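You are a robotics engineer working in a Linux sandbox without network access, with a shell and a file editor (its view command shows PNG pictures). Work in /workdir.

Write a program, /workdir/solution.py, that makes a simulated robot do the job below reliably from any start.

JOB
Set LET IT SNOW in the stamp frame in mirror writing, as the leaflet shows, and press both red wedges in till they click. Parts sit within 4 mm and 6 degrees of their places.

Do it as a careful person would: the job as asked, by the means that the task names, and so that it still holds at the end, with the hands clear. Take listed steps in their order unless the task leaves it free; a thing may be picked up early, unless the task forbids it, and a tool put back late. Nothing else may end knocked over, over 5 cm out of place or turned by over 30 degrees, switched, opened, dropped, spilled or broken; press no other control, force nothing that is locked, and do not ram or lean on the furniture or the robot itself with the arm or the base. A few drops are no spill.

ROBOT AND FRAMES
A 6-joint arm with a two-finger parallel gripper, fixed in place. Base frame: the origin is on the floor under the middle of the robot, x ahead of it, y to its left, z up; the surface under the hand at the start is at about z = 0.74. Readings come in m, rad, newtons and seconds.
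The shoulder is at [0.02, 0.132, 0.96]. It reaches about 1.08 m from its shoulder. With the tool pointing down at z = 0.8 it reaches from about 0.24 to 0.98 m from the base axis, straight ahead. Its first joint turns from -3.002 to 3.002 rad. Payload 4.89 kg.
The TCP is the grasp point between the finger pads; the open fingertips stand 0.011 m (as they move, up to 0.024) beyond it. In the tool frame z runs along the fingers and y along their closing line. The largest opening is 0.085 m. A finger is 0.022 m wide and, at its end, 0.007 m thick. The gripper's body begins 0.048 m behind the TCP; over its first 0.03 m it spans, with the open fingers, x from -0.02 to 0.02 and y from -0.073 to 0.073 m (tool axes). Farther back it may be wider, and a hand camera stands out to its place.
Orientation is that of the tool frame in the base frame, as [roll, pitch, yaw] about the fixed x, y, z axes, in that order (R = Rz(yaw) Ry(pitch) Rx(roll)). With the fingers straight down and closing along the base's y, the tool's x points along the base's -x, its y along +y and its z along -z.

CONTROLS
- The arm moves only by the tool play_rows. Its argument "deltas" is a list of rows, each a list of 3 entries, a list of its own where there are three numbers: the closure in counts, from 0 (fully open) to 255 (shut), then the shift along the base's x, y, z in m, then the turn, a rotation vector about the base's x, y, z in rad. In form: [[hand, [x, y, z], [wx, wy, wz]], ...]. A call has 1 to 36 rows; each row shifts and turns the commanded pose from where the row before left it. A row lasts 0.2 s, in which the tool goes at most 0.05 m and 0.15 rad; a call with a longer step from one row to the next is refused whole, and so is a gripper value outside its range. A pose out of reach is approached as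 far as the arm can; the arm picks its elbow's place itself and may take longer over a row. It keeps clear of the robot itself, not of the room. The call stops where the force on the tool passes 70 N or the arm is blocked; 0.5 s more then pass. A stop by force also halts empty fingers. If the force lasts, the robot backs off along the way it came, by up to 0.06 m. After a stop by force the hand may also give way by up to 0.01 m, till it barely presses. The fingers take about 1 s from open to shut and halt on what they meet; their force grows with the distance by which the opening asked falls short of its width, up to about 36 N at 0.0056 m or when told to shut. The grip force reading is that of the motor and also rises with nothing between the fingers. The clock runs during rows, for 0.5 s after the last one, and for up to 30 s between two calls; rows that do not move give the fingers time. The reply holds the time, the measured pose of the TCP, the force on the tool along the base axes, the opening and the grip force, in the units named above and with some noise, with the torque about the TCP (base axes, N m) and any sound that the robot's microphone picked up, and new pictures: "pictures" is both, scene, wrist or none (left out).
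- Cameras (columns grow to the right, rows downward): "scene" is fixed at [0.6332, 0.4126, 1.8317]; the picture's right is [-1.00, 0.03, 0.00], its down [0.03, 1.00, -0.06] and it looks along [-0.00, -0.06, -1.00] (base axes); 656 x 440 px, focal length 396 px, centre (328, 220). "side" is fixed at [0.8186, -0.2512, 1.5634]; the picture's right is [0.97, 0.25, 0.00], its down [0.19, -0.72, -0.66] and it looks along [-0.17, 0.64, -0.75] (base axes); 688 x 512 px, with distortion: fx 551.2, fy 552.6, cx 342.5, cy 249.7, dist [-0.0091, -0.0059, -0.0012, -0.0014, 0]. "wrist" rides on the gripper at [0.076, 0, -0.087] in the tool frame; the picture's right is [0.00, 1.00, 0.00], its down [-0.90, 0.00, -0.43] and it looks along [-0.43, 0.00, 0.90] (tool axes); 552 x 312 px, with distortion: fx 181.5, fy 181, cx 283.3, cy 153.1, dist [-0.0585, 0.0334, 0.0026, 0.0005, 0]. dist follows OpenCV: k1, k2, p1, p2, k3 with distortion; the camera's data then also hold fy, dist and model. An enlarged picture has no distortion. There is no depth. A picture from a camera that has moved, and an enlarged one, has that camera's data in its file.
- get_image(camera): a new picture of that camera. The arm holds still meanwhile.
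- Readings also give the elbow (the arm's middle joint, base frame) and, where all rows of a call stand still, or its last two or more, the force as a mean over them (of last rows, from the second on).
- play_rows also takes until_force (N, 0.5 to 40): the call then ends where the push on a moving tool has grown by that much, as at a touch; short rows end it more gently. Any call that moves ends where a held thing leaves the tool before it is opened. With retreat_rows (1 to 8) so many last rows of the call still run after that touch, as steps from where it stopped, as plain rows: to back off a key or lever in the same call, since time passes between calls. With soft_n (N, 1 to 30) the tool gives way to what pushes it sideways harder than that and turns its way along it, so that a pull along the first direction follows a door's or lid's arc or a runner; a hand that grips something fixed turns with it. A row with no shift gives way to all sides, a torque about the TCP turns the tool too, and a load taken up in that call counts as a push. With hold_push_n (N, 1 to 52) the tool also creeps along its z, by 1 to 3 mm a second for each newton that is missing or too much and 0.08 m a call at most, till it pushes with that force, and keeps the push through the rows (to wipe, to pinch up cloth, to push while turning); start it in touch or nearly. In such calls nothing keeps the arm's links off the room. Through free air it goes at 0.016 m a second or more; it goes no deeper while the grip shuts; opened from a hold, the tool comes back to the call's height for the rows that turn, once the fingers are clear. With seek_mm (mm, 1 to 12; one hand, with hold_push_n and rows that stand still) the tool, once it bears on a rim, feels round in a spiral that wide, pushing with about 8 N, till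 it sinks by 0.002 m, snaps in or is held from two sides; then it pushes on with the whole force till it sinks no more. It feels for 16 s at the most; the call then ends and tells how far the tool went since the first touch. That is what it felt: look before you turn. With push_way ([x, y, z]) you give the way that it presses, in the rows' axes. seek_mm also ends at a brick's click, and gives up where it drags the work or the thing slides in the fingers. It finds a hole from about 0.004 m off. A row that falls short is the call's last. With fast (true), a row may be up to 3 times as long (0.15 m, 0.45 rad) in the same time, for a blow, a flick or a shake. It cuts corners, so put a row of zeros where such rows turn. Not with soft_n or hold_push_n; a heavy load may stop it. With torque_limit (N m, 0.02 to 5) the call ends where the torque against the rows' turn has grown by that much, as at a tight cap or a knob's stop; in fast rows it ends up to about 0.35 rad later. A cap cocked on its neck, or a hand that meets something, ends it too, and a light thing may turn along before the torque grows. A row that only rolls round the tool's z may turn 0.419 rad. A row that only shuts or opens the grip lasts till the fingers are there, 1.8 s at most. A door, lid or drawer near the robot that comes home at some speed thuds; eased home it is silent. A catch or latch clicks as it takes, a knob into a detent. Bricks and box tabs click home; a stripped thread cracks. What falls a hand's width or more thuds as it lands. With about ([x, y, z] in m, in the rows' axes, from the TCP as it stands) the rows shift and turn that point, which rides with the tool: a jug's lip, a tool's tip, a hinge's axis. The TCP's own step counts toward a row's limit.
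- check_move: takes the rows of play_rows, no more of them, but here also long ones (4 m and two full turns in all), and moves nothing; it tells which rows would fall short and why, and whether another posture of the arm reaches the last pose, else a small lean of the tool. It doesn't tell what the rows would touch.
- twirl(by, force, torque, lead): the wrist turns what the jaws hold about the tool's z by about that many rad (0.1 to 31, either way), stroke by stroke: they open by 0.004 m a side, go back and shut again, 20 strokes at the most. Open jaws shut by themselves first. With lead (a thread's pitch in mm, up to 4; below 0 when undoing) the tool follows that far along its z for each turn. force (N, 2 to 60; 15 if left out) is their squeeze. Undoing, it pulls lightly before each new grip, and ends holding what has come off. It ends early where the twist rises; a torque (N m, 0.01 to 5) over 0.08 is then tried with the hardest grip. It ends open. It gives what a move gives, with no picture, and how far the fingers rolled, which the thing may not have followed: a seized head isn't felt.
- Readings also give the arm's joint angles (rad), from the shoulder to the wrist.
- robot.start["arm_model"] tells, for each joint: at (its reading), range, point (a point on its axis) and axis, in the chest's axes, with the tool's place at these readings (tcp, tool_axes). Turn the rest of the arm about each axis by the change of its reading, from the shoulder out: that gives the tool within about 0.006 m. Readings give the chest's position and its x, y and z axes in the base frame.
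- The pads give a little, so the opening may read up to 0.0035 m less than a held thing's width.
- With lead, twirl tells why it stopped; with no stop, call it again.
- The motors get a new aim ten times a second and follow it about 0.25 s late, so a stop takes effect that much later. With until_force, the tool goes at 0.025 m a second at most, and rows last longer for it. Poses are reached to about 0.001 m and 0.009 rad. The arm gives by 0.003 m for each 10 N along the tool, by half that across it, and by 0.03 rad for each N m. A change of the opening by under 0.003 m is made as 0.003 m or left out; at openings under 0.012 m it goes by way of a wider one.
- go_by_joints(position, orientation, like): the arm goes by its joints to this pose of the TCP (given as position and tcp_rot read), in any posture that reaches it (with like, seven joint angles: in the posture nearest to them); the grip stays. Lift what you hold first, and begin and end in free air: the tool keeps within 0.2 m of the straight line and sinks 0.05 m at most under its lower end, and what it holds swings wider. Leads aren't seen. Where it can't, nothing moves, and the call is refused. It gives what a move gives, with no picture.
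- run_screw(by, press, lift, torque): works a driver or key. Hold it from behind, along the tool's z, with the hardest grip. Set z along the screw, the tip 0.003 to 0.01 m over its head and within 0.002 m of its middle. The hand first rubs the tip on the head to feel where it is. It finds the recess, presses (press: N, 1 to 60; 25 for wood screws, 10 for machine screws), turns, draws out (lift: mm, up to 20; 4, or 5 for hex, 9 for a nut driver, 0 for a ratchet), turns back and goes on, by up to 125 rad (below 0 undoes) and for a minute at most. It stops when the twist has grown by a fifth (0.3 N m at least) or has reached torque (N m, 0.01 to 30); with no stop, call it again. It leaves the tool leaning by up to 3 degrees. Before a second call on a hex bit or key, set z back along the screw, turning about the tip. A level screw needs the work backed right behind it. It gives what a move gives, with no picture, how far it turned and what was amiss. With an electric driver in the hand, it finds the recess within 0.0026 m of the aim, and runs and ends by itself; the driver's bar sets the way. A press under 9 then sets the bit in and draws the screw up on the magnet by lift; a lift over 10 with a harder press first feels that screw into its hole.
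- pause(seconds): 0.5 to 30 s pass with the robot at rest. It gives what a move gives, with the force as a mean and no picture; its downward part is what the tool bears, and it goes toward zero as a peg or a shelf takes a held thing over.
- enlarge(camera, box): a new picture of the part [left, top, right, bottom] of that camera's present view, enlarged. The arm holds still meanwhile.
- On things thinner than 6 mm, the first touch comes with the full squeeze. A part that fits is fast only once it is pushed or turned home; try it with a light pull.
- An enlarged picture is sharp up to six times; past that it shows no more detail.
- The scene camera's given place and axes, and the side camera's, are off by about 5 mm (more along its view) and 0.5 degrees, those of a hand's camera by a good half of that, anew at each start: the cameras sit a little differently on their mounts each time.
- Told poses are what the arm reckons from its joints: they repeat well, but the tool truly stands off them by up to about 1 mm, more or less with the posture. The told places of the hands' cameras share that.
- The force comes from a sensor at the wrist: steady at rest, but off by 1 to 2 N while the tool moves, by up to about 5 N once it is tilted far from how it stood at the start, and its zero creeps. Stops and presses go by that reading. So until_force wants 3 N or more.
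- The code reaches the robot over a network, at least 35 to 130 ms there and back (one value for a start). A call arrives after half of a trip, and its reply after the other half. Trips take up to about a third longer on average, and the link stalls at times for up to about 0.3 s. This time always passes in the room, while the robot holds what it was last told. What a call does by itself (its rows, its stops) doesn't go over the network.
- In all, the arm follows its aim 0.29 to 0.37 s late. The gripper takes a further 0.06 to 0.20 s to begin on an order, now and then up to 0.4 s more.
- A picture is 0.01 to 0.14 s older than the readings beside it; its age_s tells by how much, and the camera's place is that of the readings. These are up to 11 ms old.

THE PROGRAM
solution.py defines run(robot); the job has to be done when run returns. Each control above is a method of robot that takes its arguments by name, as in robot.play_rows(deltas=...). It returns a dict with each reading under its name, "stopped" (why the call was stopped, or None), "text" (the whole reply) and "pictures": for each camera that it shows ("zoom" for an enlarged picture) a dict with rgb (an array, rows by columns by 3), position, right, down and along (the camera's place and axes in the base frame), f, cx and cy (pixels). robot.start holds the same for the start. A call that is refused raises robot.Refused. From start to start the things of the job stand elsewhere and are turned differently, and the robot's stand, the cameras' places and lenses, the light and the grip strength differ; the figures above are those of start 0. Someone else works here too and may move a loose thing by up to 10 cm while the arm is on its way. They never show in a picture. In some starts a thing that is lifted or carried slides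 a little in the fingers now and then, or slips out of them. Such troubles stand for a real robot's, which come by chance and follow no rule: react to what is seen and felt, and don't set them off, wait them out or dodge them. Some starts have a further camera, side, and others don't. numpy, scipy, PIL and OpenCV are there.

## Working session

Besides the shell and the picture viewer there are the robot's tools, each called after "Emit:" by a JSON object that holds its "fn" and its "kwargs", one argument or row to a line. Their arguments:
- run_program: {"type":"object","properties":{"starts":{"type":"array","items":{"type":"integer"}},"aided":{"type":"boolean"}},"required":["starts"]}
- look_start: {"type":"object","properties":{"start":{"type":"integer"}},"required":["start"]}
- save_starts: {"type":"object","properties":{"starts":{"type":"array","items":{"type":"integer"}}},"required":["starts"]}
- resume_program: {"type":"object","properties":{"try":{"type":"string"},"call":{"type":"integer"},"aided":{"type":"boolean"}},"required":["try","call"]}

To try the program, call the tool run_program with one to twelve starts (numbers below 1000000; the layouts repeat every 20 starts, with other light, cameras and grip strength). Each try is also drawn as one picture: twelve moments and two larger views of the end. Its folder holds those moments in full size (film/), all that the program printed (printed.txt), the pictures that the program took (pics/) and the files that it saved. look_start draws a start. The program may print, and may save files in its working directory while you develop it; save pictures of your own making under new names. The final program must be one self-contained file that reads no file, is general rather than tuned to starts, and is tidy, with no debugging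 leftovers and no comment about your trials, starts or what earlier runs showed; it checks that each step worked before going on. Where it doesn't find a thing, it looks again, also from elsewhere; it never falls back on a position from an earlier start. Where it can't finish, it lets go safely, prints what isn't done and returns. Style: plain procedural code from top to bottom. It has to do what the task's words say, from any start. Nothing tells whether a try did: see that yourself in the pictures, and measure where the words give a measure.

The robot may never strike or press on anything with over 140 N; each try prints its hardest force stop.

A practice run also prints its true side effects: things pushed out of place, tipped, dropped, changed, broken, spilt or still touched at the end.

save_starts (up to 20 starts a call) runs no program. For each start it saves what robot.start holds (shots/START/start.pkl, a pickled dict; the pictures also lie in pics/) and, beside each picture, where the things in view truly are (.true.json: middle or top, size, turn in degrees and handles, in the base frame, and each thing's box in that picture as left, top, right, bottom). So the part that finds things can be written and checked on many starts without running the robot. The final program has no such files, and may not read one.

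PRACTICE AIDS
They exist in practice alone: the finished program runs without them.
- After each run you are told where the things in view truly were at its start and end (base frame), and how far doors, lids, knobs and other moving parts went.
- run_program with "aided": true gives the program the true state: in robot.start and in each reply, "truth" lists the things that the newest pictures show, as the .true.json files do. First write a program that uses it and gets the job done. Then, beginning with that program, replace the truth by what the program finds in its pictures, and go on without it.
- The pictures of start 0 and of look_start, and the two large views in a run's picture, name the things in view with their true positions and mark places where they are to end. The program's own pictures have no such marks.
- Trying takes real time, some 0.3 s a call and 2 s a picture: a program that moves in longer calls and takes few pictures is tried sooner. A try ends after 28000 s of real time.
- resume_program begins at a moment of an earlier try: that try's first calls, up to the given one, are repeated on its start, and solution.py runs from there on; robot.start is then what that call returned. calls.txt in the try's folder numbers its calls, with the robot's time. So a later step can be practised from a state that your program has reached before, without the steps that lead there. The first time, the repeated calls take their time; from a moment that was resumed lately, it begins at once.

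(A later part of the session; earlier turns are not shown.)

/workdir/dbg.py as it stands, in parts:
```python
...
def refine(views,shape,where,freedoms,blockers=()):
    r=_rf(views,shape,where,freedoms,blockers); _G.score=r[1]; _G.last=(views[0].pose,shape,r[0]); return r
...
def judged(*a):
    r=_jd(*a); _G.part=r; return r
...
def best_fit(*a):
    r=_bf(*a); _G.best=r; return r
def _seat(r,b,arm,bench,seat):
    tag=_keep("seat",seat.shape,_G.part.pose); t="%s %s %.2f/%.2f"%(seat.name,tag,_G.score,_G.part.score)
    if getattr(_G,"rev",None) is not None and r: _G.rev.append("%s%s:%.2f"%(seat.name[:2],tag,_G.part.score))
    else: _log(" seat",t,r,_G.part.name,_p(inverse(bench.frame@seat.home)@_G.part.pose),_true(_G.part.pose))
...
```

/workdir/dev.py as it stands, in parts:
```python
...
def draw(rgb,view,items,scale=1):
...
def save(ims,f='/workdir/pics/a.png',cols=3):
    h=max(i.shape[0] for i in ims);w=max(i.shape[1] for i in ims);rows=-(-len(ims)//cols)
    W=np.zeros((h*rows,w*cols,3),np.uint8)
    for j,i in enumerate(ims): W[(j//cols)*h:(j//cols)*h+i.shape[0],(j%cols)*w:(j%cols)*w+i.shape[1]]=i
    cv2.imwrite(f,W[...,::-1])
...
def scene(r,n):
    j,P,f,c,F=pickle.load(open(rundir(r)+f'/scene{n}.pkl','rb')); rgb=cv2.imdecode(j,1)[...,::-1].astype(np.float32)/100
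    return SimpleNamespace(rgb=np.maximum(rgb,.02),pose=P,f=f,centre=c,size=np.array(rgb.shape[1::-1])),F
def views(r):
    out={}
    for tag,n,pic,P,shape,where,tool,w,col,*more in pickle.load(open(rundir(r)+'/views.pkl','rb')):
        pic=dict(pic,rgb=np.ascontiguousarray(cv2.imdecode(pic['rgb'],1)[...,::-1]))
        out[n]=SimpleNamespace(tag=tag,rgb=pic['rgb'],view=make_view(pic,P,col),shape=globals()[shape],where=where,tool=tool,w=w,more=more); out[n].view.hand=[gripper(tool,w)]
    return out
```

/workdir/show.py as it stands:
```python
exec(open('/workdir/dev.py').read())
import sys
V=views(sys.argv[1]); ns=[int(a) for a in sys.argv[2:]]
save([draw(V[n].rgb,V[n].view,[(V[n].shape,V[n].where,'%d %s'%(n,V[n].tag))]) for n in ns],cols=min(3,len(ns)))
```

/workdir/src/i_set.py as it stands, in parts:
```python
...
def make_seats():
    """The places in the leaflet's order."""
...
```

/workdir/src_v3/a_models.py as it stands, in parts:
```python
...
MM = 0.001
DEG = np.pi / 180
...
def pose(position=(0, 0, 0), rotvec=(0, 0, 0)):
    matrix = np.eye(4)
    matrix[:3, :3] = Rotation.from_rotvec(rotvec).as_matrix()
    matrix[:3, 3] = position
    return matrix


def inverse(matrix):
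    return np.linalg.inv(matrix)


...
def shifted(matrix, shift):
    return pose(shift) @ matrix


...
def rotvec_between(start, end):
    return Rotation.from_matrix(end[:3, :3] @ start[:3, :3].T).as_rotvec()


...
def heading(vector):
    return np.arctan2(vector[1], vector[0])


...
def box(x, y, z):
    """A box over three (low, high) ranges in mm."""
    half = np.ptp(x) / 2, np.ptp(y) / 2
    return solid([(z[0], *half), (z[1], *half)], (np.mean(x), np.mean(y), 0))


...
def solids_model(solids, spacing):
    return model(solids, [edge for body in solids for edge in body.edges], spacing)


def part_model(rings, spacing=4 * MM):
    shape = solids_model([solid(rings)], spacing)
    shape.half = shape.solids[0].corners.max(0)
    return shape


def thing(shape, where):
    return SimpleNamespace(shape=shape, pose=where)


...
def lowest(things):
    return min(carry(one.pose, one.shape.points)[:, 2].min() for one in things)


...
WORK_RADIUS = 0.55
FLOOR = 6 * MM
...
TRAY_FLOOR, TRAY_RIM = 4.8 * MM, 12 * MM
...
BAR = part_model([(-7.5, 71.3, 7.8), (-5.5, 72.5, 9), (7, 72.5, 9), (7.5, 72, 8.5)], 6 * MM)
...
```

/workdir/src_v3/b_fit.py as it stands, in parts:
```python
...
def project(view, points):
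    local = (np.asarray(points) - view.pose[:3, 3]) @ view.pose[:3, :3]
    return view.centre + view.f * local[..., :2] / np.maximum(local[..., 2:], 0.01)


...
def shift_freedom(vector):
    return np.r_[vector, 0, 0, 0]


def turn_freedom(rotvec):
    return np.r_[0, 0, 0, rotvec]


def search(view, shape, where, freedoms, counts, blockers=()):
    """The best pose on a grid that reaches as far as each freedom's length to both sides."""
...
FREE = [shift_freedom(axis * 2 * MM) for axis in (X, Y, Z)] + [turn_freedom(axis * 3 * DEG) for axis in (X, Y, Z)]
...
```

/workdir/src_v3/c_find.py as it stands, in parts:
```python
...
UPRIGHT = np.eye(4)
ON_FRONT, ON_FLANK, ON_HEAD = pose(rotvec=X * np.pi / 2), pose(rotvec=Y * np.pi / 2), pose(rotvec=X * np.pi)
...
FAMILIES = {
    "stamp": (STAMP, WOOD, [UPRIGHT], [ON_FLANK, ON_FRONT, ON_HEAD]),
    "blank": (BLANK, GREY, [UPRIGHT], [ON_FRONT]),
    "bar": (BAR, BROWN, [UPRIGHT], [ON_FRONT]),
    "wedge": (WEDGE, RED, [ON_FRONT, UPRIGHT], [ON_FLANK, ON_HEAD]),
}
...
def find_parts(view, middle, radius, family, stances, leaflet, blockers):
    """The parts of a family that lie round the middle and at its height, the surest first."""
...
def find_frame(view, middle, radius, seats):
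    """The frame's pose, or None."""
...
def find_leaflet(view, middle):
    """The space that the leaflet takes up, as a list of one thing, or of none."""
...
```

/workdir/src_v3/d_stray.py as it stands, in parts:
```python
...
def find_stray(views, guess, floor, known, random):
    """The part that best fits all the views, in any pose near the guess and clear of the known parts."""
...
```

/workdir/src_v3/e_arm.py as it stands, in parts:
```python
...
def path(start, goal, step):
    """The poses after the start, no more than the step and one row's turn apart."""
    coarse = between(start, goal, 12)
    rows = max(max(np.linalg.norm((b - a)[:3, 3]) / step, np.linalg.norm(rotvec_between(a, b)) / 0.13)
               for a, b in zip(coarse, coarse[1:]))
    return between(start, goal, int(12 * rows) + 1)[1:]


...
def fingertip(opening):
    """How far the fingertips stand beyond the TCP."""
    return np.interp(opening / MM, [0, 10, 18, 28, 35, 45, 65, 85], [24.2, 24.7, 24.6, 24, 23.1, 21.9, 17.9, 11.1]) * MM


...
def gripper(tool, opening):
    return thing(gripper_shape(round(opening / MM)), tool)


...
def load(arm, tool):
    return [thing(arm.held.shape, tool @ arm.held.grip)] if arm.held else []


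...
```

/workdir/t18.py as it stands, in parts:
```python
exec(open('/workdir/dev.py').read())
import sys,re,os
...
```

```bash
cd /workdir && grep -E "survey" runs/046_start110/trace.txt | cut -c1-250; awk '$1>523 && $1<1000' runs/046_start110/trace.txt | grep -v -E "^ *(7[2-4]|8[2-4])[0-9]\.. +(load|feel)" | cut -c1-170; python3 show.py 046_start108 53 54 55 56 57 58
```

```text
  53.4 survey N:0.99 W:0.99 sno:0.99 L:0.99 E:0.98 T:0.98 O:0.97 I:0.96 sno:0.94 S:0.94 T:0.88 bla:0.98 bar:0.97 bar:0.77 wed:0.99 wed:0.79 trays 2 leaflet 1 stage [482.3 298.3 739.9]
 541.0 survey bar:0.79 wed:0.99 wed:0.78 trays 2 leaflet 1 stage [482.9 298.9 739.9]
 777.0 survey wed:0.99 wed:0.75 trays 2 leaflet 1 stage [566.6 284.1 739.9]
 919.6 survey wed:0.99 wed:0.70 trays 2 leaflet 1 stage [483.  298.5 739.9]
 523.1 !! pick Setback the bar did not come to lie between the fingers #90
 537.3 sight [654.3 420.1 745.9 | 0.0 0.0 -41.1] [ 99.8 101.5  96.1] 
 537.3  frame #101 0.86 d [0.2 0.0 0.0 | 0.0 0.0 -0.0]
 541.0 survey bar:0.79 wed:0.99 wed:0.78 trays 2 leaflet 1 stage [482.9 298.9 739.9]
 553.2  frame #111 0.87 d [0.3 -0.8 0.0 | 0.0 0.0 0.1]
 553.2 review L#112:0.99 E#113:1.00 T#114:0.99 bl#115:0.99 I#116:0.99 T#117:0.99 ba#118:0.57 sn#119:0.98 S#120:0.96 N#121:0.35 O#122:0.52 W#123:0.89 sn#124:0.92  []
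 553.2 == fill bar [0.0 -30.0 7.5 | 0.0 0.0 0.0]
 553.2  plan 0.3s grip [0.9 0.0 25.9 | -90.0 35.0 0.0] cost 5.4 w 15 room 4.3 wrist -0.8 STAGE
 569.4  STRAY2 2.3s bar bar 0.72 [807.2 214.2 752.2 | -0.3 0.1 51.0] 
 569.4  inspect #128 bar 0.99 [807.2 214.2 752.2 | -0.3 0.1 51.0] moved [-3.4 -2.6 -1.5] 
 577.0  WAY bar #129 thinks 0 0.040 0.009
 577.0  plan 0.4s grip [-0.0 -0.0 27.1 | 180.0 0.0 180.0] cost 1.6 w 18 room 10.2 wrist -0.8 seat
 584.9   feel False short [-0.4  0.2 -0.8] F [-0.8  0.4  1.5] tips [250.4 -54.6  10. ]
 586.7  picked w 18.0 [0.1, 0.8, 1.1]
 591.7  frame #130 0.81 d [0.1 0.5 0.0 | 0.0 0.0 -0.1]
 591.7  load #131 0.93 d [ 2.3 -0.3 -0.8] [ 0.  -0.2 -0. ] 
 596.4   feel True short [-0.  -0.2 -2.1] F [-0.6  0.5  1. ] held [0.0 -40.2 19.1 | 0.2 -0.0 -0.1]
 607.4   feel True short [-0.2 -0.2 -5.9] F [-0.3  0.4  1.3] tips [  0.2 -59.4  14.9]
 610.9   feel False short [ 0.   2.1 -0.4] F [-0.5 -5.9  1.6] tips [  0.2 -44.1  16.3]
 615.9  seat bar #132 0.44/0.44 False bar [-0.8 -0.0 0.0 | 0.0 0.0 -0.1] 
 618.6  frame #133 0.88 d [0.0 0.5 0.0 | 0.0 0.0 -0.0]
 618.6 review L#134:1.00 E#135:1.00 T#136:1.00 bl#137:1.00 I#138:0.99 T#139:0.99 ba#140:0.96 sn#141:0.90 S#142:1.00 N#143:0.87 O#144:1.00 W#145:0.98 sn#146:0.99 ba#147:0.
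 618.6 == fill wedge [36.0 -48.0 12.0 | 0.0 0.0 0.0]
 618.6  plan 2.0s grip [0.0 0.0 23.5 | -90.0 0.0 -90.0] cost 1.1 w 36 room 1.9 wrist 1.0 STAGE
 625.5  inspect #148 wedge 0.96 [837.3 367.1 752.7 | 90.0 0.0 -129.4] moved [ 0.  -0.9  0. ] 
 625.5  plan 2.0s grip [0.0 0.0 23.5 | -90.0 0.0 -90.0] cost 1.1 w 36 room 1.9 wrist 1.0 STAGE
 633.5   feel False short [0.2 0.2 0.1] F [-0.4  0.8  1.3] tips [172.  80.   6.]
 635.3  picked w 36.0 [0.2, 1.2, 1.9]
 639.7  load #149 0.98 d [-0.7 -0.3  0.9] [-0.  -0.2 -0. ] 
 643.0   feel False short [ 0.2 -0.4 -0.1] F [-0.4  1.   0.9] held [-50.4 -203.9 10.1 | 89.9 0.2 -19.0]
 645.7   feel True short [ 0.2 -0.7 -7.2] F [-0.4  1.1  1.3] held [-50.4 -203.6 1.2 | 89.9 0.2 -19.0]
 649.5  plan 0.1s grip [0.3 -0.0 23.4 | -125.0 0.0 -90.0] cost 5.4 w 36 room 2.7 wrist -0.2 STAGE
 653.4  inspect #150 wedge 0.80 [483.0 299.3 747.9 | 90.0 0.0 -60.8] moved [0.1 0.4 0. ] 
 653.4  plan 0.1s grip [0.3 0.0 23.4 | -125.0 0.0 -90.0] cost 5.4 w 36 room 2.7 wrist -0.2 STAGE
 660.2   feel False short [ 0.   0.1 -0.5] F [ 0.7 -0.5  1.9] tips [ -50.  -203.3    2. ]
 662.0  picked w 36.0 [0.2, -0.9, 2.3]
 668.0  load #151 0.85 d [-0.1 -0.3  0.5] [ 0.   0.5 -0. ] 
 671.1   feel False short [-0.2  0.2 -0.3] F [ 1.  -0.1  1.2] held [-49.9 -204.5 14.3 | -0.1 -0.1 -108.8]
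 673.8   feel True short [-1.1  0.2 -7.5] F [ 1.2 -0.4  2.2] held [-49.1 -204.5 5.6 | -0.2 -0.1 -108.8]
 677.6  plan 0.1s grip [-0.0 0.0 29.1 | 180.0 0.0 -0.0] cost 1.1 w 16 room 16.7 wrist -0.2 seat
 695.9  STRAY3 1.6s wedge wedge 0.65 [483.9 297.7 751.8 | 0.5 0.0 29.7] 
 695.9  inspect #155 wedge 0.60 [483.9 297.7 751.8 | 0.5 0.0 29.7] moved [ 1.  -1.2 -0. ] 
 695.9  plan 0.1s grip [0.0 0.0 29.1 | 180.0 0.0 180.0] cost 1.1 w 16 room 16.5 wrist -0.2 seat
 706.7   feel False short [-0.2 -0.1  0.1] F [-0.1  0.4  1. ] tips [ -48.2 -204.4   10.8]
 708.5  picked w 15.7 [0.2, 0.5, 1.4]
 713.1  frame #156 0.92 d [-0.1 -0.4 0.0 | 0.0 0.0 -0.1]
 713.1  load #157 0.95 d [-0.4 -0.3  0.9] [-0. -0. -0.] 
 717.9   feel True short [ 0.1 -0.4 -5.4] F [-0.4  0.3  1.2] held [36.0 -47.7 18.9 | -0.1 -0.2 -0.1]
 718.9  load #158 0.91 d [ 0.2 -0.2 -0.2] [ 0.   0.2 -0. ] 
 747.8 !! fill Setback the wedge does not go down into its place #162
 752.5  load #163 0.97 d [-0.3  0.   0.4] [-0.  -0.2  0. ] 
 757.5   feel False short [-0.5 -0.7 -1.5] F [-0.3  0.9  1.2] held [-49.1 -203.0 15.5 | -0.1 -0.5 71.3]
 760.4   feel True short [-0.1 -0.4 -7. ] F [-0.2  0.7  1.6] held [-49.7 -203.5 5.0 | 0.0 0.0 71.3]
 773.6 sight [654.7 419.7 745.9 | 0.0 0.0 -41.0] [114.5 116.6 110.4] 
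 773.6  frame #174 0.87 d [0.0 -0.2 0.0 | 0.0 0.0 0.0]
 777.0 survey wed:0.99 wed:0.75 trays 2 leaflet 1 stage [566.6 284.1 739.9]
 788.5  frame #184 0.87 d [0.1 0.1 0.0 | 0.0 0.0 0.0]
 788.5 review L#185:1.00 E#186:0.99 T#187:1.00 bl#188:1.00 I#189:0.99 T#190:1.00 ba#191:0.91 sn#192:0.86 S#193:0.99 N#194:1.00 O#195:1.00 W#196:0.96 sn#197:0.97 ba#198:0.
 788.5 == fill wedge [36.0 -48.0 12.0 | 0.0 0.0 0.0]
 788.5  plan 0.2s grip [0.0 0.0 27.5 | 180.0 0.0 90.0] cost 1.1 w 36 room 17.1 wrist 1.4 seat
 794.2  inspect #199 wedge 0.79 [482.5 298.9 751.9 | 0.0 0.0 30.2] moved [-0.7  0.6  0. ] 
 794.2  plan 0.1s grip [-0.0 0.0 27.5 | 180.0 0.0 90.0] cost 1.1 w 36 room 17.1 wrist 1.4 seat
 801.6   feel False short [-0.7 -0.1 -0.4] F [-0.3  0.9  0.6] tips [ -50.1 -203.9    9.7]
 803.4  picked w 36.0 [0.2, 0.8, 1.1]
 809.1  frame #200 0.76 d [0.1 0.4 0.0 | 0.0 0.0 -0.1]
 809.1  load #201 0.95 d [-0.7 -0.1  0.9] [-0.   0.5  0. ] 
 814.1   feel True short [ 0.1  0.5 -6.5] F [-0.4  1.   1.1] held [35.8 -48.5 20.0 | -0.1 -0.2 -179.9]
 815.1  load #202 0.94 d [-0.   0.   0.1] [ 0.  -0.1  0. ] 
 819.9   feel True short [-0.1 -0.3 -6.4] F [-0.4  0.9  1.1] held [35.1 -47.9 19.9 | 0.3 0.1 179.6]
 844.2 !! fill Setback the wedge does not go down into its place #206
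 852.6   feel False short [ 0.2 -0.6  1. ] F [-0.3  0.3  0.1] held [22.6 -159.7 13.0 | -0.3 0.3 161.0]
 855.2   feel True short [ 0.1 -0.7 -7. ] F [-0.6  0.4  1.2] held [22.4 -159.7 5.0 | 0.1 -0.0 161.0]
 869.9 sight [654.6 419.7 745.9 | 0.0 0.0 -41.0] [104.  105.7 100. ] 
 869.9  frame #218 0.87 d [0.1 -0.1 0.0 | 0.0 0.0 -0.0]
 919.6  STRAY4 2.0s wedge wedge 0.70 [566.4 284.4 751.4 | -0.7 -0.1 119.8] 
 919.6 survey wed:0.99 wed:0.70 trays 2 leaflet 1 stage [483.  298.5 739.9]
 926.0  frame #249 0.86 d [-0.2 0.3 0.0 | 0.0 0.0 -0.0]
 926.0 review L#250:1.00 E#251:1.00 T#252:0.99 bl#253:1.00 I#254:0.97 T#255:0.99 ba#256:0.92 sn#257:0.86 S#258:1.00 N#259:1.00 O#260:1.00 W#261:0.96 sn#262:0.99 ba#263:0.
 926.0 == fill wedge [36.0 -48.0 12.0 | 0.0 0.0 0.0]
 926.0  plan 0.2s grip [0.0 0.0 27.5 | 180.0 0.0 90.0] cost 1.1 w 36 room 16.4 wrist -0.2 seat
 942.6  STRAY5 1.9s wedge wedge 0.61 [566.2 284.4 752.0 | -0.2 -0.2 119.9] 
 942.6  inspect #267 wedge 0.69 [566.2 284.4 752.0 | -0.2 -0.2 119.9] moved [-0.2 -0.   0.6] 
 942.6  plan 0.2s grip [-0.0 0.0 27.5 | 180.0 0.0 90.0] cost 1.1 w 36 room 17.0 wrist -0.2 seat
 955.6   feel False short [ 0.4 -0.3  1.2] F [0.2 0.1 0.9] tips [  21.9 -159.9    8.2]
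 957.4  picked w 36.0 [-0.1, 0.0, 1.1]
 960.4  frame #268 0.76 d [0.6 0.1 0.0 | 0.0 0.0 -0.1]
 960.4  load #269 0.92 d [-0.5 -0.1  0.8] [0.  0.7 0. ] 
 965.0   feel True short [ 0.1  0.5 -8.1] F [0.  0.7 1.3] held [35.9 -48.6 21.6 | 0.3 -0.1 -179.9]
 966.0  load #270 0.97 d [-0.  -0.   0.1] [-0. -0. -0.] 
 970.5   feel True short [-0.3 -0.6 -7.9] F [-0.1  0.2  1. ] held [35.3 -47.2 21.4 | -0.4 0.1 -179.9]
 971.5  load #271 0.96 d [ 0.1  0.  -0.1] [-0. -0. -0.] 
 975.9   feel True short [ 0.1  0.3 -8. ] F [0.2 0.4 0.6] held [36.9 -48.5 21.5 | 0.3 -0.1 -179.9]
 976.9  load #272 0.98 d [-0.2 -0.   0.3] [-0.   0.1 -0. ] 
 981.9   feel True short [-0.8 -0.1 -2.5] F [0.4 0.5 0.4] held [34.9 -47.8 16.0 | -0.3 0.1 179.6]
 987.3  seat wedge #273 0.82/0.82 True wedge [-0.5 -0.2 0.0 | 0.0 0.0 0.5] 
 987.3 == fill wedge [-36.0 -48.0 12.0 | 0.0 0.0 0.0]
 987.3  plan 0.1s grip [0.3 0.0 23.4 | -125.0 0.0 -90.0] cost 5.4 w 36 room 2.7 wrist 1.5 STAGE
 991.0  inspect #274 wedge 0.71 [440.6 618.0 752.7 | 90.0 0.0 -125.5] moved [1.1 1.3 0. ] 
 991.0  plan 0.1s grip [0.3 0.0 23.4 | -125.0 0.0 -90.0] cost 5.4 w 36 room 2.7 wrist 1.5 STAGE
 997.3   feel False short [-0.6  0.3  0.1] F [-0.2 -0.5  1.7] tips [-290.9    7.9    6.2]
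 999.1  picked w 36.0 [-0.5, 0.0, 2.2]
```

View /workdir/pics/a.png

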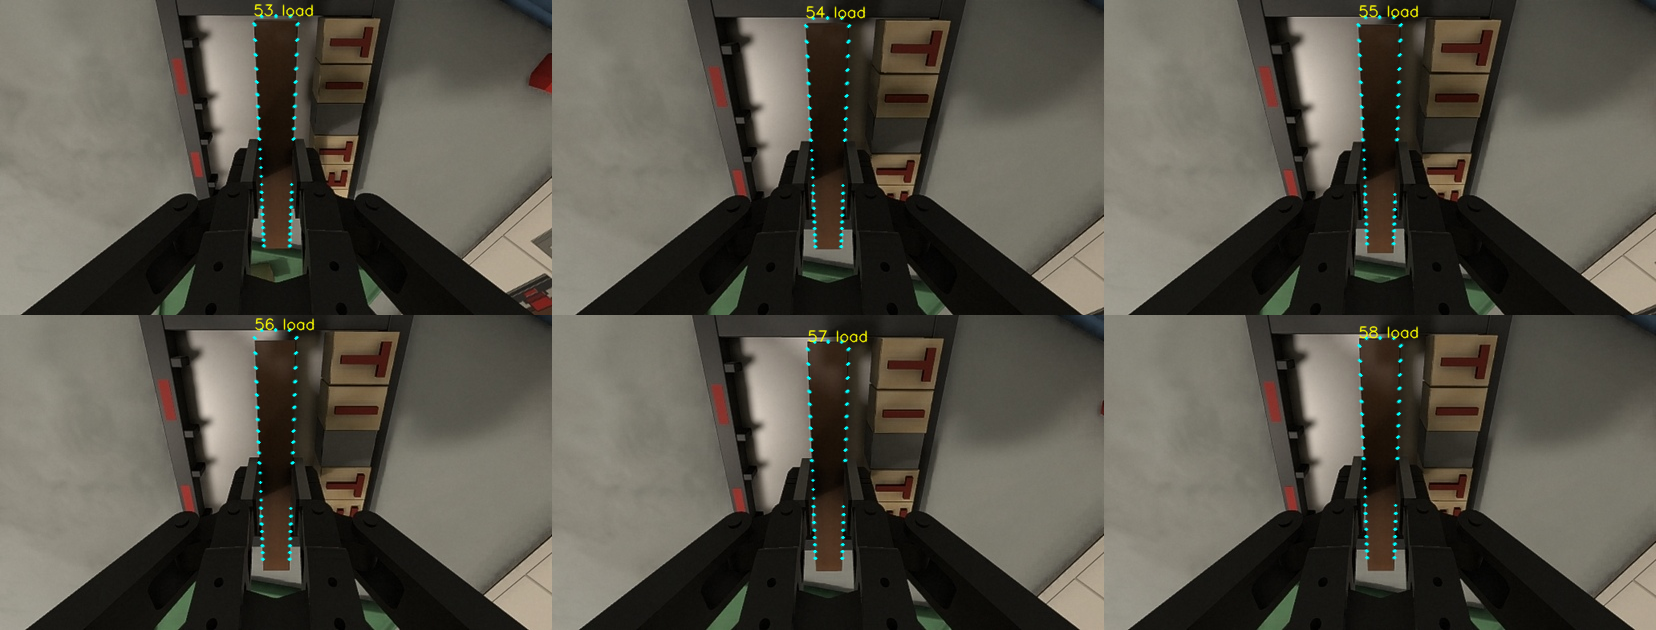

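```bash
cd /workdir && grep review runs/046_start110/trace.txt | sed 's/.*sn#[0-9]*:[0-9.]* ba/ba/' ; grep -h -E "review.*we" runs/046*/trace.txt | sed 's/.*sn#[0-9]*:[0-9.]* ba/ba/' | awk '{printf "%s ", $1} END{print ""}'; grep -h " seat bar" runs/046*/trace.txt | awk '{printf "%s ", $5} END{print ""}'; python3 show.py 046_start110 131 132 147 157 198 263 90 128 273
```

```text
  53.4 review  []
 310.4 review L#56:0.99 E#57:0.99 T#58:1.00 bl#59:0.99 I#60:0.90 T#61:0.99 ba#62:0.88  []
 553.2 review L#112:0.99 E#113:1.00 T#114:0.99 bl#115:0.99 I#116:0.99 T#117:0.99 ba#118:0.57 sn#119:0.98 S#120:0.96 N#121:0.35 O#122:0.52 W#123:0.89 sn#124:0.92  []
ba#147:0.59  []
ba#198:0.64  []
ba#263:0.61  []
ba#297:0.89 we#298:0.71 we#299:0.67  []
ba#316:0.89 we#317:0.82 we#318:0.82  []
ba#209:0.96 ba#228:0.94 ba#132:0.88 ba#151:0.87 ba#148:0.78 ba#167:0.94 ba#112:0.99 ba#131:0.99 ba#115:0.77 ba#134:0.87 ba#118:0.74 ba#137:0.85 ba#112:0.80 ba#131:0.90 ba#127:0.83 ba#146:0.70 ba#155:0.77 ba#174:0.79 ba#109:0.84 ba#128:0.87 ba#297:0.89 ba#316:0.89 ba#154:0.81 ba#173:0.79 
0.58/0.45 0.42/0.36 0.84/0.84 0.70/0.70 0.63/0.63 0.45/0.45 0.76/0.67 0.76/0.76 0.28/0.28 0.31/0.31 0.46/0.46 0.30/0.30 0.71/0.71 0.97/0.97 0.97/0.97 0.92/0.92 0.49/0.49 0.84/0.84 0.86/0.86 0.92/0.92 0.89/0.89 0.21/0.21 0.44/0.44 0.94/0.94 0.69/0.69 
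```

View /workdir/pics/a.png

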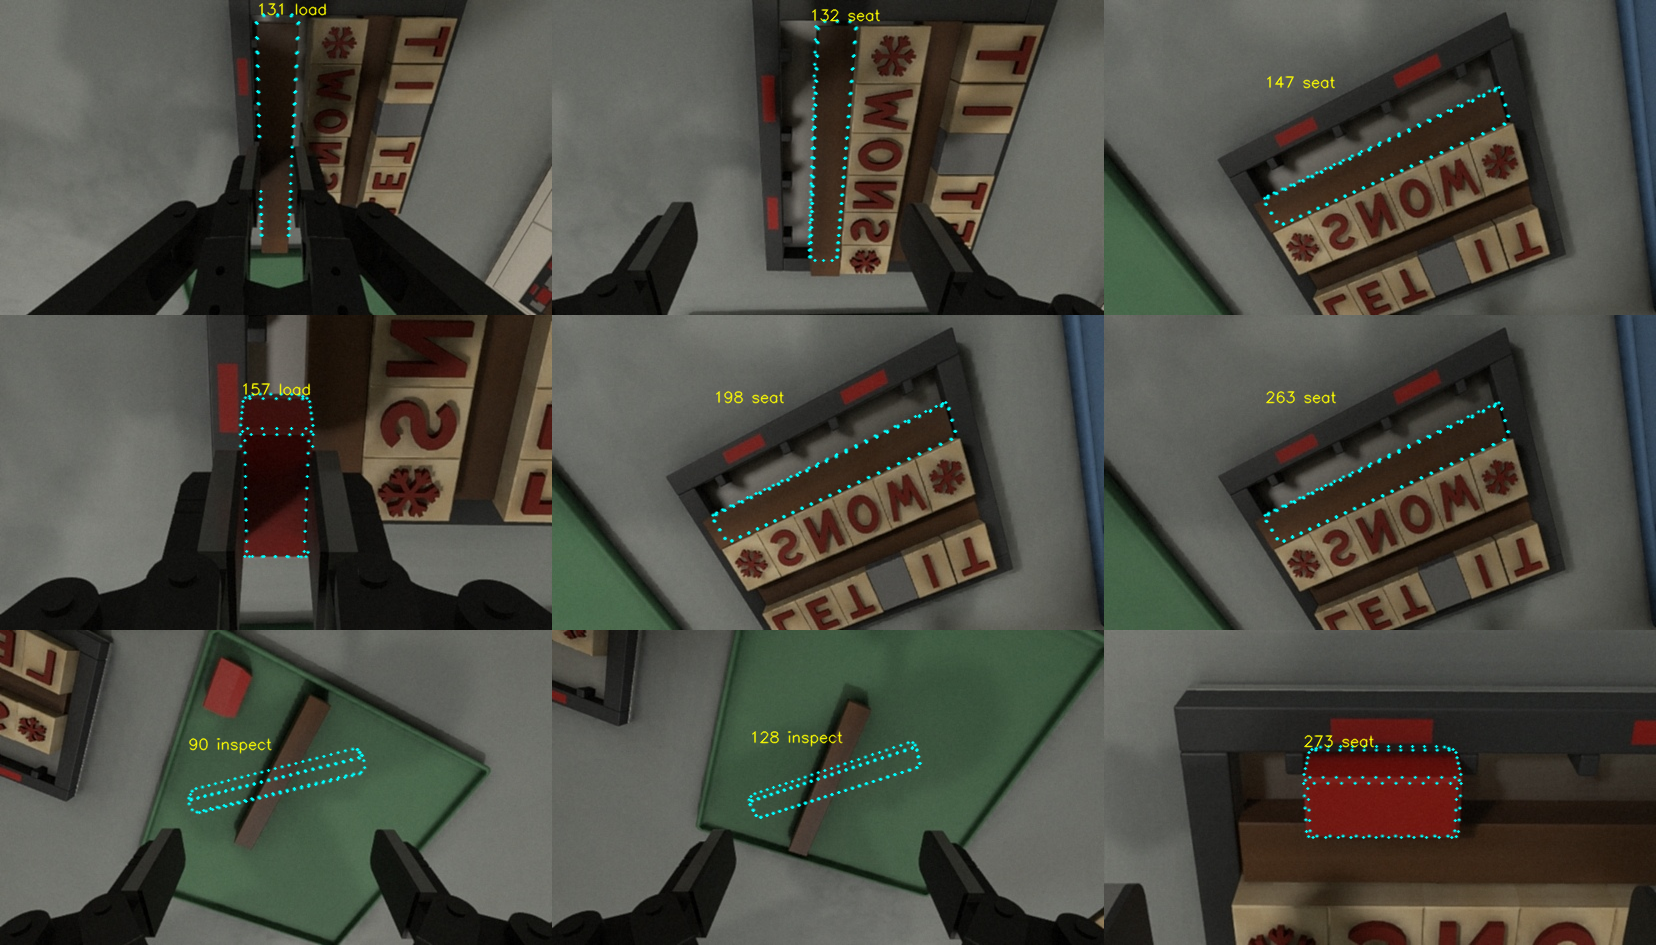

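```bash
cd /workdir && cat > t20.py <<'E'
exec(open('/workdir/dev.py').read())
import os
runs=[os.path.basename(d) for d in sorted(glob.glob('runs/046*')+glob.glob('runs/045*')+glob.glob('runs/030*'))]
data=[]
for r in runs:
    try: V=views(r)
    except Exception as e: print(r,e); continue
    last=-9
    for n,v in V.items():
        if v.shape is BAR:
            v.run=r; v.n=n; v.first=(v.tag!='load' or n!=last+1)
            if v.tag=='load': last=n
            v.shape=None; v.view.hand=[]; v.rgb=None
            data.append(v)
pickle.dump(data,open('data/bars.pkl','wb')); print(len(data),{t:sum(v.tag==t for v in data) for t in set(v.tag for v in data)})
E
python3 t20.py
cat > t21.py <<'E'
exec(open('/workdir/dev.py').read())
data=[v for v in pickle.load(open('data/bars.pkl','rb')) if v.tag=='load' and v.first]
CUR=BAR
V2=part_model([(-7.5, 71.2, 7.7), (-6.2, 72.5, 9), (7.5, 72.5, 9)], 6 * MM)
MID=part_model([(-7.5, 71.3, 7.8), (-5.5, 72.5, 9), (7.2, 72.5, 9)], 6 * MM)
def open_gripper(opening_mm):
    tip, inner = fingertip(opening_mm * MM) / MM, opening_mm / 2
    solids = [box((-52, 42), (-48, 48), (-190, -70))]
    for side in (1, -1):
        solids += [box((-20,20),(side*inner,side*(inner+35)),(-78,-48))]+[box((-11, 11), (side * inner, side * (inner + thickness)), span) for thickness, span in
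                   [(7, (tip - 6, tip)), (13.5, (tip - 38, tip - 6)), (30, (-48, tip - 38))]]
    return solids_model(solids, 4 * MM)
_ep=edge_profiles
RIM=False
def edge_profiles(*a):
    e=_ep(*a)
    if e is not None and RIM and e.rim.sum()>=8:
        k=e.rim
        for f in 'points pixels across slope rim'.split(): setattr(e,f,getattr(e,f)[k])
    return e
def fit(v,shape,far):
    view=v.view; view.hand=[thing(open_gripper(round(v.w/MM)),v.tool)] if far else [gripper(v.tool,v.w)]
    g=inverse(v.tool)@v.where
    if abs(g[2,2])<0.98 or abs(v.w-0.018)>0.001: return None
    filled=v.more[1]; second=filled[6] is not None
    g0=pose([0,0,(27.1 if second else 21.1)*MM]); g0[:3,:3]=np.rint(g[:3,:3])
    where=v.tool@g0; x,y,z=v.tool[:3,:3].T
    slips = [shift_freedom(x * 6 * MM), shift_freedom(z * 6 * MM), turn_freedom(y * 8 * DEG)]
    starts = [where, search(view, shape, where, slips, (13, 13, 9), [])]
    freedoms = [slip / 6 for slip in slips] + [shift_freedom(y * 0.5 * MM)]
    fits = [refine([view], shape, start, freedoms, []) for start in starts]
    where, score = fits[fits[1][1] > fits[0][1] + 0.03]
    g1=inverse(v.tool)@where
    return np.r_[(g1-g0)[[0,2],3]/MM,rotvec_between(g0,g1)[1]/DEG,score]
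res={}
for name,shape,rim,far in [('cur',CUR,0,0),('v2',V2,0,0),('rim',CUR,1,0),('cur+far',CUR,0,1),('v2+far',V2,0,1),('rim+far',CUR,1,1),('mid+far',MID,0,1)]:
    RIM=rim
    R=[fit(v,shape,far) for v in data]; keep=[r is not None for r in R]; R=np.array([r for r in R if r is not None]); res[name]=R
    print('%-8s'%name,len(R),'median',np.median(R,0),'mad',np.median(np.abs(R-np.median(R,0)),0),'p90',np.percentile(np.abs(R-np.median(R,0)),90,axis=0))
np.set_printoptions(precision=1)
for v,a,b in zip([v for v,k in zip(data,keep) if k],res['cur'],res['rim+far']):
    if np.abs(b[:3]).max()>1.2 or abs(a[0])>1: print(v.run,v.n,a,b)
E
python3 t21.py
```

```text
397 {'way': 12, 'load': 87, 'seat': 220, 'inspect': 78}
cur      66 median [ 0.003 -0.878 -0.049  0.873] mad [0.314 0.394 0.701 0.031] p90 [0.882 1.74  1.151 0.062]
v2       66 median [-0.17   1.531 -0.454  0.914] mad [0.33  0.629 0.452 0.026] p90 [0.779 2.393 1.288 0.073]
rim      66 median [-0.251  1.159 -0.227  0.93 ] mad [0.385 0.602 0.492 0.028] p90 [0.974 2.406 1.346 0.059]
cur+far  66 median [ 0.078 -0.595  0.398  0.875] mad [0.333 0.474 0.483 0.029] p90 [1.088 1.98  1.157 0.055]
v2+far   66 median [-0.222  1.311 -0.751  0.925] mad [0.35  0.636 0.487 0.024] p90 [0.853 2.345 1.261 0.06 ]
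rim+far  66 median [-0.2    0.88  -0.56   0.927] mad [0.396 0.61  0.543 0.021] p90 [1.009 1.602 1.485 0.057]
mid+far  66 median [-0.248  1.111 -0.738  0.925] mad [0.359 0.553 0.524 0.021] p90 [0.869 2.283 1.238 0.053]
030_start63 81 [ 0.4  0.  -0.3  0.9] [ 0.1  2.2 -0.3  0.9]
030_start65 134 [-1.   0.5 -0.6  0.9] [-1.3  1.8 -1.4  1. ]
030_start65 162 [ 2.3 -0.9 -0.7  0.8] [-0.9  1.3 -0.7  0.9]
030_start67 67 [-0.7 -0.7 -0.3  0.9] [ 0.5  0.8 -1.6  0.9]
030_start68 105 [ 5.3  2.4 -1.   0.8] [-0.7  3.9 -2.4  0.8]
030_start70 140 [-0.4  0.1 -1.   0.8] [-0.8  1.4 -2.2  0.9]
030_start70 168 [ 0.4  0.9 -0.2  0.9] [ 0.1  2.6 -1.3  0.9]
030_start71 83 [-0.2 -1.1 -1.7  0.9] [-0.5  1.7 -0.9  0.9]
030_start71 111 [-0.6 -0.1  0.2  0.9] [ 1.2  0.3 -1.2  0.9]
030_start72 67 [0.4 3.3 1.  0.9] [ 0.3  4.7 -0.   1. ]
030_start72 144 [ 1.1 -0.   0.9  0.9] [ 0.9  1.5 -0.2  0.9]
045_start83 238 [-0.1 -0.9 -1.2  0.8] [-0.6  1.6 -1.1  0.9]
045_start83 267 [ 0.4 -0.4 -0.6  0.8] [ 0.1  1.9 -0.5  0.9]
045_start84 319 [ 0.1 -2.9  0.1  0.7] [ 0.1 -4.9  4.1  0.9]
045_start86 226 [-0.2 -0.7 -0.7  0.8] [-0.4  1.8 -1.2  1. ]
045_start86 321 [-0.1 -0.7 -1.1  0.7] [-0.8  2.  -1.   0.9]
045_start87 167 [-0.1 -0.2 -0.4  0.8] [-0.2  1.5 -1.6  0.9]
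046_start100 125 [-0.1 -0.6 -1.4  0.8] [-0.5  2.  -1.4  0.9]
046_start100 153 [ 0.2 -0.3 -0.8  0.8] [ 0.3  1.7 -1.9  0.9]
046_start102 90 [-0.  -1.   1.6  0.7] [5.4 1.2 2.2 0.8]
046_start103 53 [-0.1  2.6 -1.   0.8] [-2.1  6.1 -0.4  0.9]
046_start103 81 [-0.  -0.6 -1.1  0.9] [-0.2  1.8 -0.8  0.9]
046_start105 53 [ 0.   0.3 -0.4  0.9] [-0.4  2.1 -1.2  0.9]
046_start106 53 [-0.4 -1.7 -1.2  0.8] [-1.   1.2 -1.3  0.9]
046_start107 67 [-0.3 -1.  -1.2  0.8] [-0.6  1.1 -1.4  0.9]
046_start109 53 [ 1.   0.8 -0.8  0.9] [ 0.5  2.1 -2.3  0.9]
046_start109 82 [-0.7 -1.2 -1.3  0.9] [-1.1  1.3 -0.6  0.9]
046_start110 53 [-0.1  5.4 -0.9  0.9] [-0.7  6.9 -2.8  0.9]
046_start110 131 [ 2.1 -0.2 -0.   0.9] [ 0.2  1.  -1.1  0.9]
046_start111 80 [-1.1 -0.9 -0.9  0.9] [ 0.8  0.6 -2.2  0.9]
046_start111 114 [ 0.2 -4.6 -0.4  0.9] [-0.  -3.4 -0.1  0.9]
```

```bash
cd /workdir && cat > t22.py <<'E'
exec(open('/workdir/dev.py').read())
import os
CUR=BAR
V2=part_model([(-7.5, 71.2, 7.7), (-6.2, 72.5, 9), (7.5, 72.5, 9)], 6 * MM)
_ep=edge_profiles
RIM=False
def edge_profiles(view,shape,*a):
    e=_ep(view,shape,*a)
    if e is not None and RIM and e.rim.sum()>=8:
        k=e.rim
        for f in 'points pixels across slope rim'.split(): setattr(e,f,getattr(e,f)[k])
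    return e
def use(shape,rim):
    global BAR,RIM
    BAR=shape; RIM=rim; FAMILIES['bar']=(shape,)+FAMILIES['bar'][1:]
for r in sorted(glob.glob('runs/046*')):
    r=os.path.basename(r)
    view,F=scene(r,2); view.hand=[]
    st=pickle.load(open(f'runs/{r}/views.pkl','rb'))
    out=[]
    use(CUR,0)
    fr=find_frame(view,F[:3,3],0.1,make_seats()); view.pose=shifted(view.pose,(F-fr)[:3,3])
    middle=F[:3,3]-Z*FLOOR
    found=find_parts(view,middle+Z*TRAY_FLOOR,WORK_RADIUS,'bar',[UPRIGHT],find_leaflet(view,middle),[])[:2]
    for p in found:
        foot=shifted(p.pose,-Z*7.5*MM); s='  '
        for shape,rim in ((CUR,0),(V2,0),(CUR,1)):
            use(shape,rim); s+='%.2f/%.2f '%tuple(best_fit(view,'bar',foot,[t],[]).score for t in (UPRIGHT,ON_FRONT))
        out.append(s)
    print(r,*out)
for k in (1,2):
    V,fam,guess,floor,known,res,truth,F=pickle.load(open(f'runs/046_start110/stray{k}.pkl','rb'))
    V=[SimpleNamespace(**dict(v,rgb=v['rgb'].astype(np.float32))) for v in V]
    for shape,rim in ((CUR,0),(V2,0),(CUR,1)):
        use(shape,rim)
        for seed in range(2):
            p=find_stray(V,SimpleNamespace(family='bar',pose=guess),floor,known,np.random.default_rng(seed)); print(k,rim,'%.2f'%p.score,p.pose[:3,3],p.pose[2,:3])
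E
python3 t22.py
```

```text
046_start100   0.99/0.74 0.96/0.69 0.99/0.72    0.93/0.62 0.89/0.57 0.93/0.71 
046_start101   0.99/0.59 0.99/0.47 0.99/0.63    0.98/0.61 0.96/0.51 0.98/0.63 
046_start102   0.99/0.62 0.92/0.71 0.99/0.68    0.98/0.44 0.92/0.53 0.98/0.53 
046_start103   0.98/0.49 0.96/0.38 0.98/0.49    0.89/0.48 0.84/0.45 0.89/0.52 
046_start104   0.98/0.47 0.94/0.43 0.99/0.44    0.99/0.48 0.93/0.45 0.99/0.47 
046_start105   0.98/0.54 0.92/0.55 0.99/0.54    0.98/0.50 0.90/0.58 0.98/0.60 
046_start106   0.98/0.51 0.96/0.45 0.98/0.52    0.95/0.45 0.87/0.51 0.95/0.50 
046_start107   0.99/0.51 0.96/0.48 0.99/0.51    0.97/0.45 0.91/0.44 0.97/0.49 
046_start108   0.99/0.46 0.95/0.47 0.98/0.47    0.93/0.44 0.89/0.49 0.95/0.50 
046_start109   0.99/0.69 0.97/0.43 0.99/0.43    0.97/0.49 0.96/0.46 0.97/0.48 
046_start110   0.94/0.45 0.86/0.49 0.95/0.52    0.79/0.73 0.74/0.77 0.78/0.77 
046_start111   0.98/0.52 0.90/0.48 0.99/0.52    0.97/0.52 0.93/0.50 0.97/0.52 
1 0 0.77 [0.856 0.288 0.756] [0.003 0.997 0.077]
1 0 0.77 [0.856 0.288 0.755] [-0.004 -0.997  0.072]
1 0 0.78 [0.856 0.288 0.755] [-0.004 -0.996  0.088]
1 0 0.79 [0.856 0.288 0.755] [-0.004 -0.996  0.086]
1 1 0.78 [0.856 0.288 0.755] [0.004 0.997 0.077]
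1 1 0.78 [0.856 0.288 0.755] [0.004 0.997 0.077]
2 0 0.72 [0.807 0.214 0.752] [0.002 0.007 1.   ]
2 0 0.72 [0.807 0.214 0.752] [-0.002 -0.008  1.   ]
2 0 0.70 [0.807 0.214 0.752] [ 0.001 -0.001  1.   ]
2 0 0.70 [0.807 0.214 0.752] [-0.001  0.001  1.   ]
2 1 0.73 [0.807 0.214 0.752] [0.    0.047 0.999]
2 1 0.73 [0.807 0.214 0.752] [-0.     0.047  0.999]
```

```bash
cd /workdir && cat > t23.py <<'E'
exec(open('/workdir/dev.py').read())
ims=[]
for k in (1,2):
    V,fam,guess,floor,known,res,truth,F=pickle.load(open(f'runs/046_start110/stray{k}.pkl','rb'))
    V=[SimpleNamespace(**dict(v,rgb=v['rgb'].astype(np.float32))) for v in V]
    up=pose([*res[:2,3],0.7523],Z*heading(res[:3,0]))
    up,sc=refine(V,BAR,up,FREE,known); print(sc,up[:3,3],up[2,:3],refine(V,BAR,res,FREE,known)[1],[judged(v,'bar',res,1,known).score for v in V],[judged(v,'bar',up,1,known).score for v in V])
    for v in V:
        im=draw(np.uint8(np.clip(v.rgb*190-15,0,255)),v,[],3)
        c=(project(v,res[:3,3])*3).astype(int); ims.append(im[max(c[1]-270,0):c[1]+270,max(c[0]-270,0):c[0]+270])
save(ims)
E
python3 t23.py
```

```text
0.8165224262527869 [0.855 0.289 0.752] [-0.003 -0.012  1.   ] 0.8737957820763985 [1.0, 1.0, 0.625105412048701] [1.0, 1.0, 0.6576416196202385]
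0.8285532125792281 [0.807 0.214 0.752] [-0.002 -0.004  1.   ] 0.828847900510344 [1.0, 1.0, 0.614185389682386] [1.0, 1.0, 0.614085902829142]
```

View /workdir/pics/a.png

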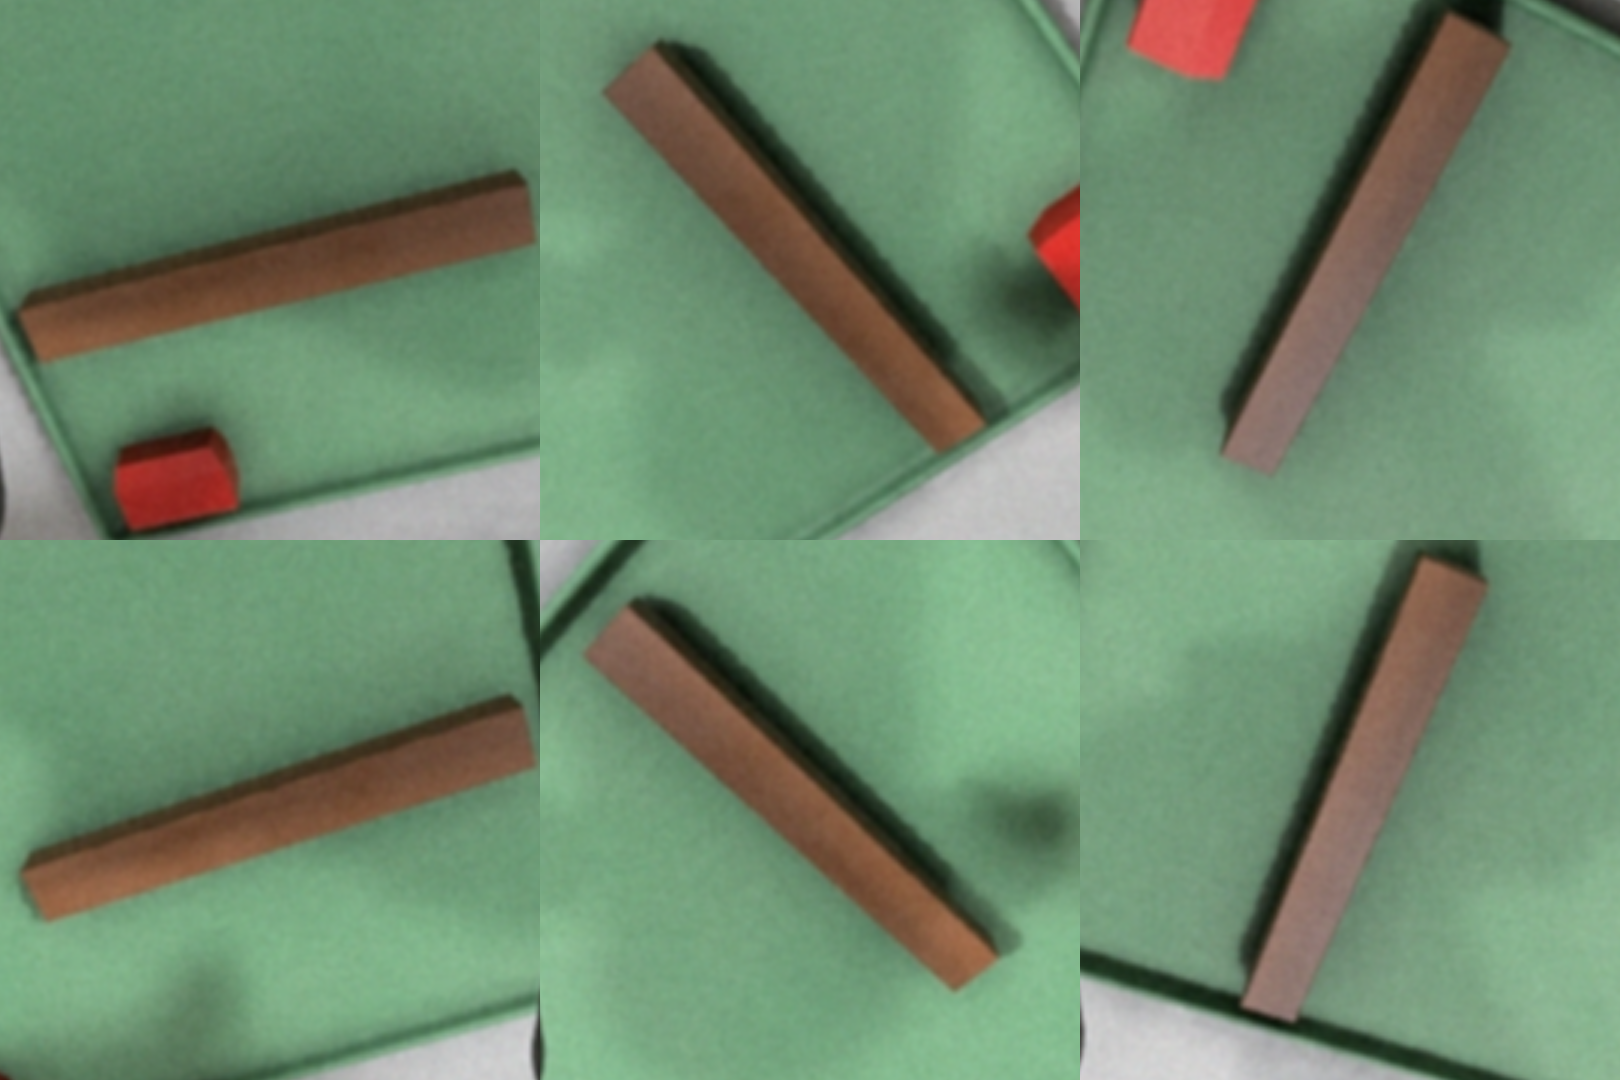

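```bash
cd /workdir && cat > t24.py <<'E'
exec(open('/workdir/dev.py').read())
import re,os
for f in sorted(glob.glob('runs/0[34]*/stray*.pkl')):
    try: V,fam,guess,floor,known,res,truth,F=pickle.load(open(f,'rb'))
    except Exception as e: continue
    if fam!='bar' or abs(res[2,0])>0.5: continue
    k=int(re.findall(r'stray(\d+)',f)[0]); T=open(os.path.dirname(f)+'/trace.txt').read()
    rest=T[T.index('STRAY%d '%k):]; m=re.search(r'picked w ([\d.]+)|(did not come to lie)|(DROP)',rest)
    V=[SimpleNamespace(**dict(v,rgb=v['rgb'].astype(np.float32))) for v in V]
    known=[thing({id(None):0}.get(0,o.shape),o.pose) for o in known]
    out={}
    for turn in (UPRIGHT,ON_FRONT,ON_HEAD,inverse(ON_FRONT)):
        w,s=refine(V,BAR,res@turn,FREE,known); key='flat' if abs(w[2,2])>0.7 else 'side'
        if s>out.get(key,(0,))[0]: out[key]=(s,(lowest([thing(BAR,w)])-floor)/MM,np.arcsin(min(abs(w[2,1]),abs(w[2,2])))/DEG)
    print(f[5:],m and m.group(0),{k:'%.2f z%.1f r%.0f'%v for k,v in sorted(out.items())})
E
python3 t24.py
```

```text
030_start70/stray1.pkl picked w 15.1 {'flat': '0.52 z6.3 r3', 'side': '0.92 z5.9 r2'}
030_start70/stray2.pkl picked w 14.9 {'flat': '0.61 z-1.4 r12', 'side': '0.89 z0.3 r1'}
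030_start70/stray3.pkl picked w 14.9 {'flat': '0.58 z0.4 r4', 'side': '0.86 z0.1 r2'}
037_start11/stray1.pkl picked w 18.0 {'flat': '0.96 z4.8 r1', 'side': '0.76 z6.3 r7'}
037_start7/stray1.pkl picked w 15.3 {'flat': '0.66 z-1.1 r9', 'side': '0.96 z-0.2 r1'}
043_start11/stray1.pkl picked w 18.0 {'flat': '0.97 z4.6 r1', 'side': '0.87 z5.6 r6'}
043_start11/stray2.pkl picked w 18.0 {'flat': '0.98 z-0.0 r0', 'side': '0.61 z-2.8 r5'}
043_start11/stray3.pkl picked w 18.0 {'flat': '0.96 z-0.6 r0', 'side': '0.67 z-3.7 r8'}
043_start11/stray4.pkl picked w 14.7 {'flat': '0.54 z-1.9 r12', 'side': '0.96 z-0.3 r0'}
043_start11/stray5.pkl picked w 18.0 {'flat': '0.96 z-0.2 r0', 'side': '0.66 z-3.4 r8'}
043_start16/stray1.pkl picked w 14.9 {'flat': '0.63 z-3.5 r12', 'side': '0.83 z-0.5 r0'}
043_start3/stray1.pkl picked w 15.0 {'flat': '0.65 z-1.8 r11', 'side': '0.94 z-1.0 r0'}
044_start14/stray1.pkl picked w 14.8 {'flat': '0.52 z1.4 r3', 'side': '0.89 z0.4 r0'}
044_start14/stray2.pkl picked w 15.1 {'flat': '0.52 z0.9 r5', 'side': '0.90 z0.0 r1'}
044_start14/stray3.pkl picked w 18.0 {'flat': '0.82 z-0.4 r1', 'side': '0.62 z-1.0 r2'}
044_start23/stray1.pkl picked w 15.2 {'flat': '0.52 z-1.5 r11', 'side': '0.90 z-1.0 r3'}
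044_start31/stray1.pkl picked w 18.1 {'flat': '0.96 z0.6 r1', 'side': '0.71 z-3.3 r9'}
044_start31/stray2.pkl picked w 15.1 {'flat': '0.55 z-1.7 r13', 'side': '0.96 z0.0 r1'}
044_start31/stray3.pkl picked w 18.1 {'flat': '0.96 z-0.5 r1', 'side': '0.69 z-2.5 r8'}
044_start8/stray1.pkl picked w 18.0 {'flat': '0.92 z-0.6 r1', 'side': '0.62 z-3.6 r7'}
044_start8/stray2.pkl picked w 15.2 {'flat': '0.49 z-1.5 r12', 'side': '0.90 z-1.2 r3'}
044_start8/stray3.pkl picked w 18.0 {'flat': '0.89 z0.1 r1', 'side': '0.62 z-1.1 r6'}
046_start110/stray1.pkl did not come to lie {'flat': '0.81 z4.5 r0', 'side': '0.87 z6.1 r5'}
046_start110/stray2.pkl picked w 18.0 {'flat': '0.83 z4.6 r0', 'side': '0.73 z5.1 r0'}
```

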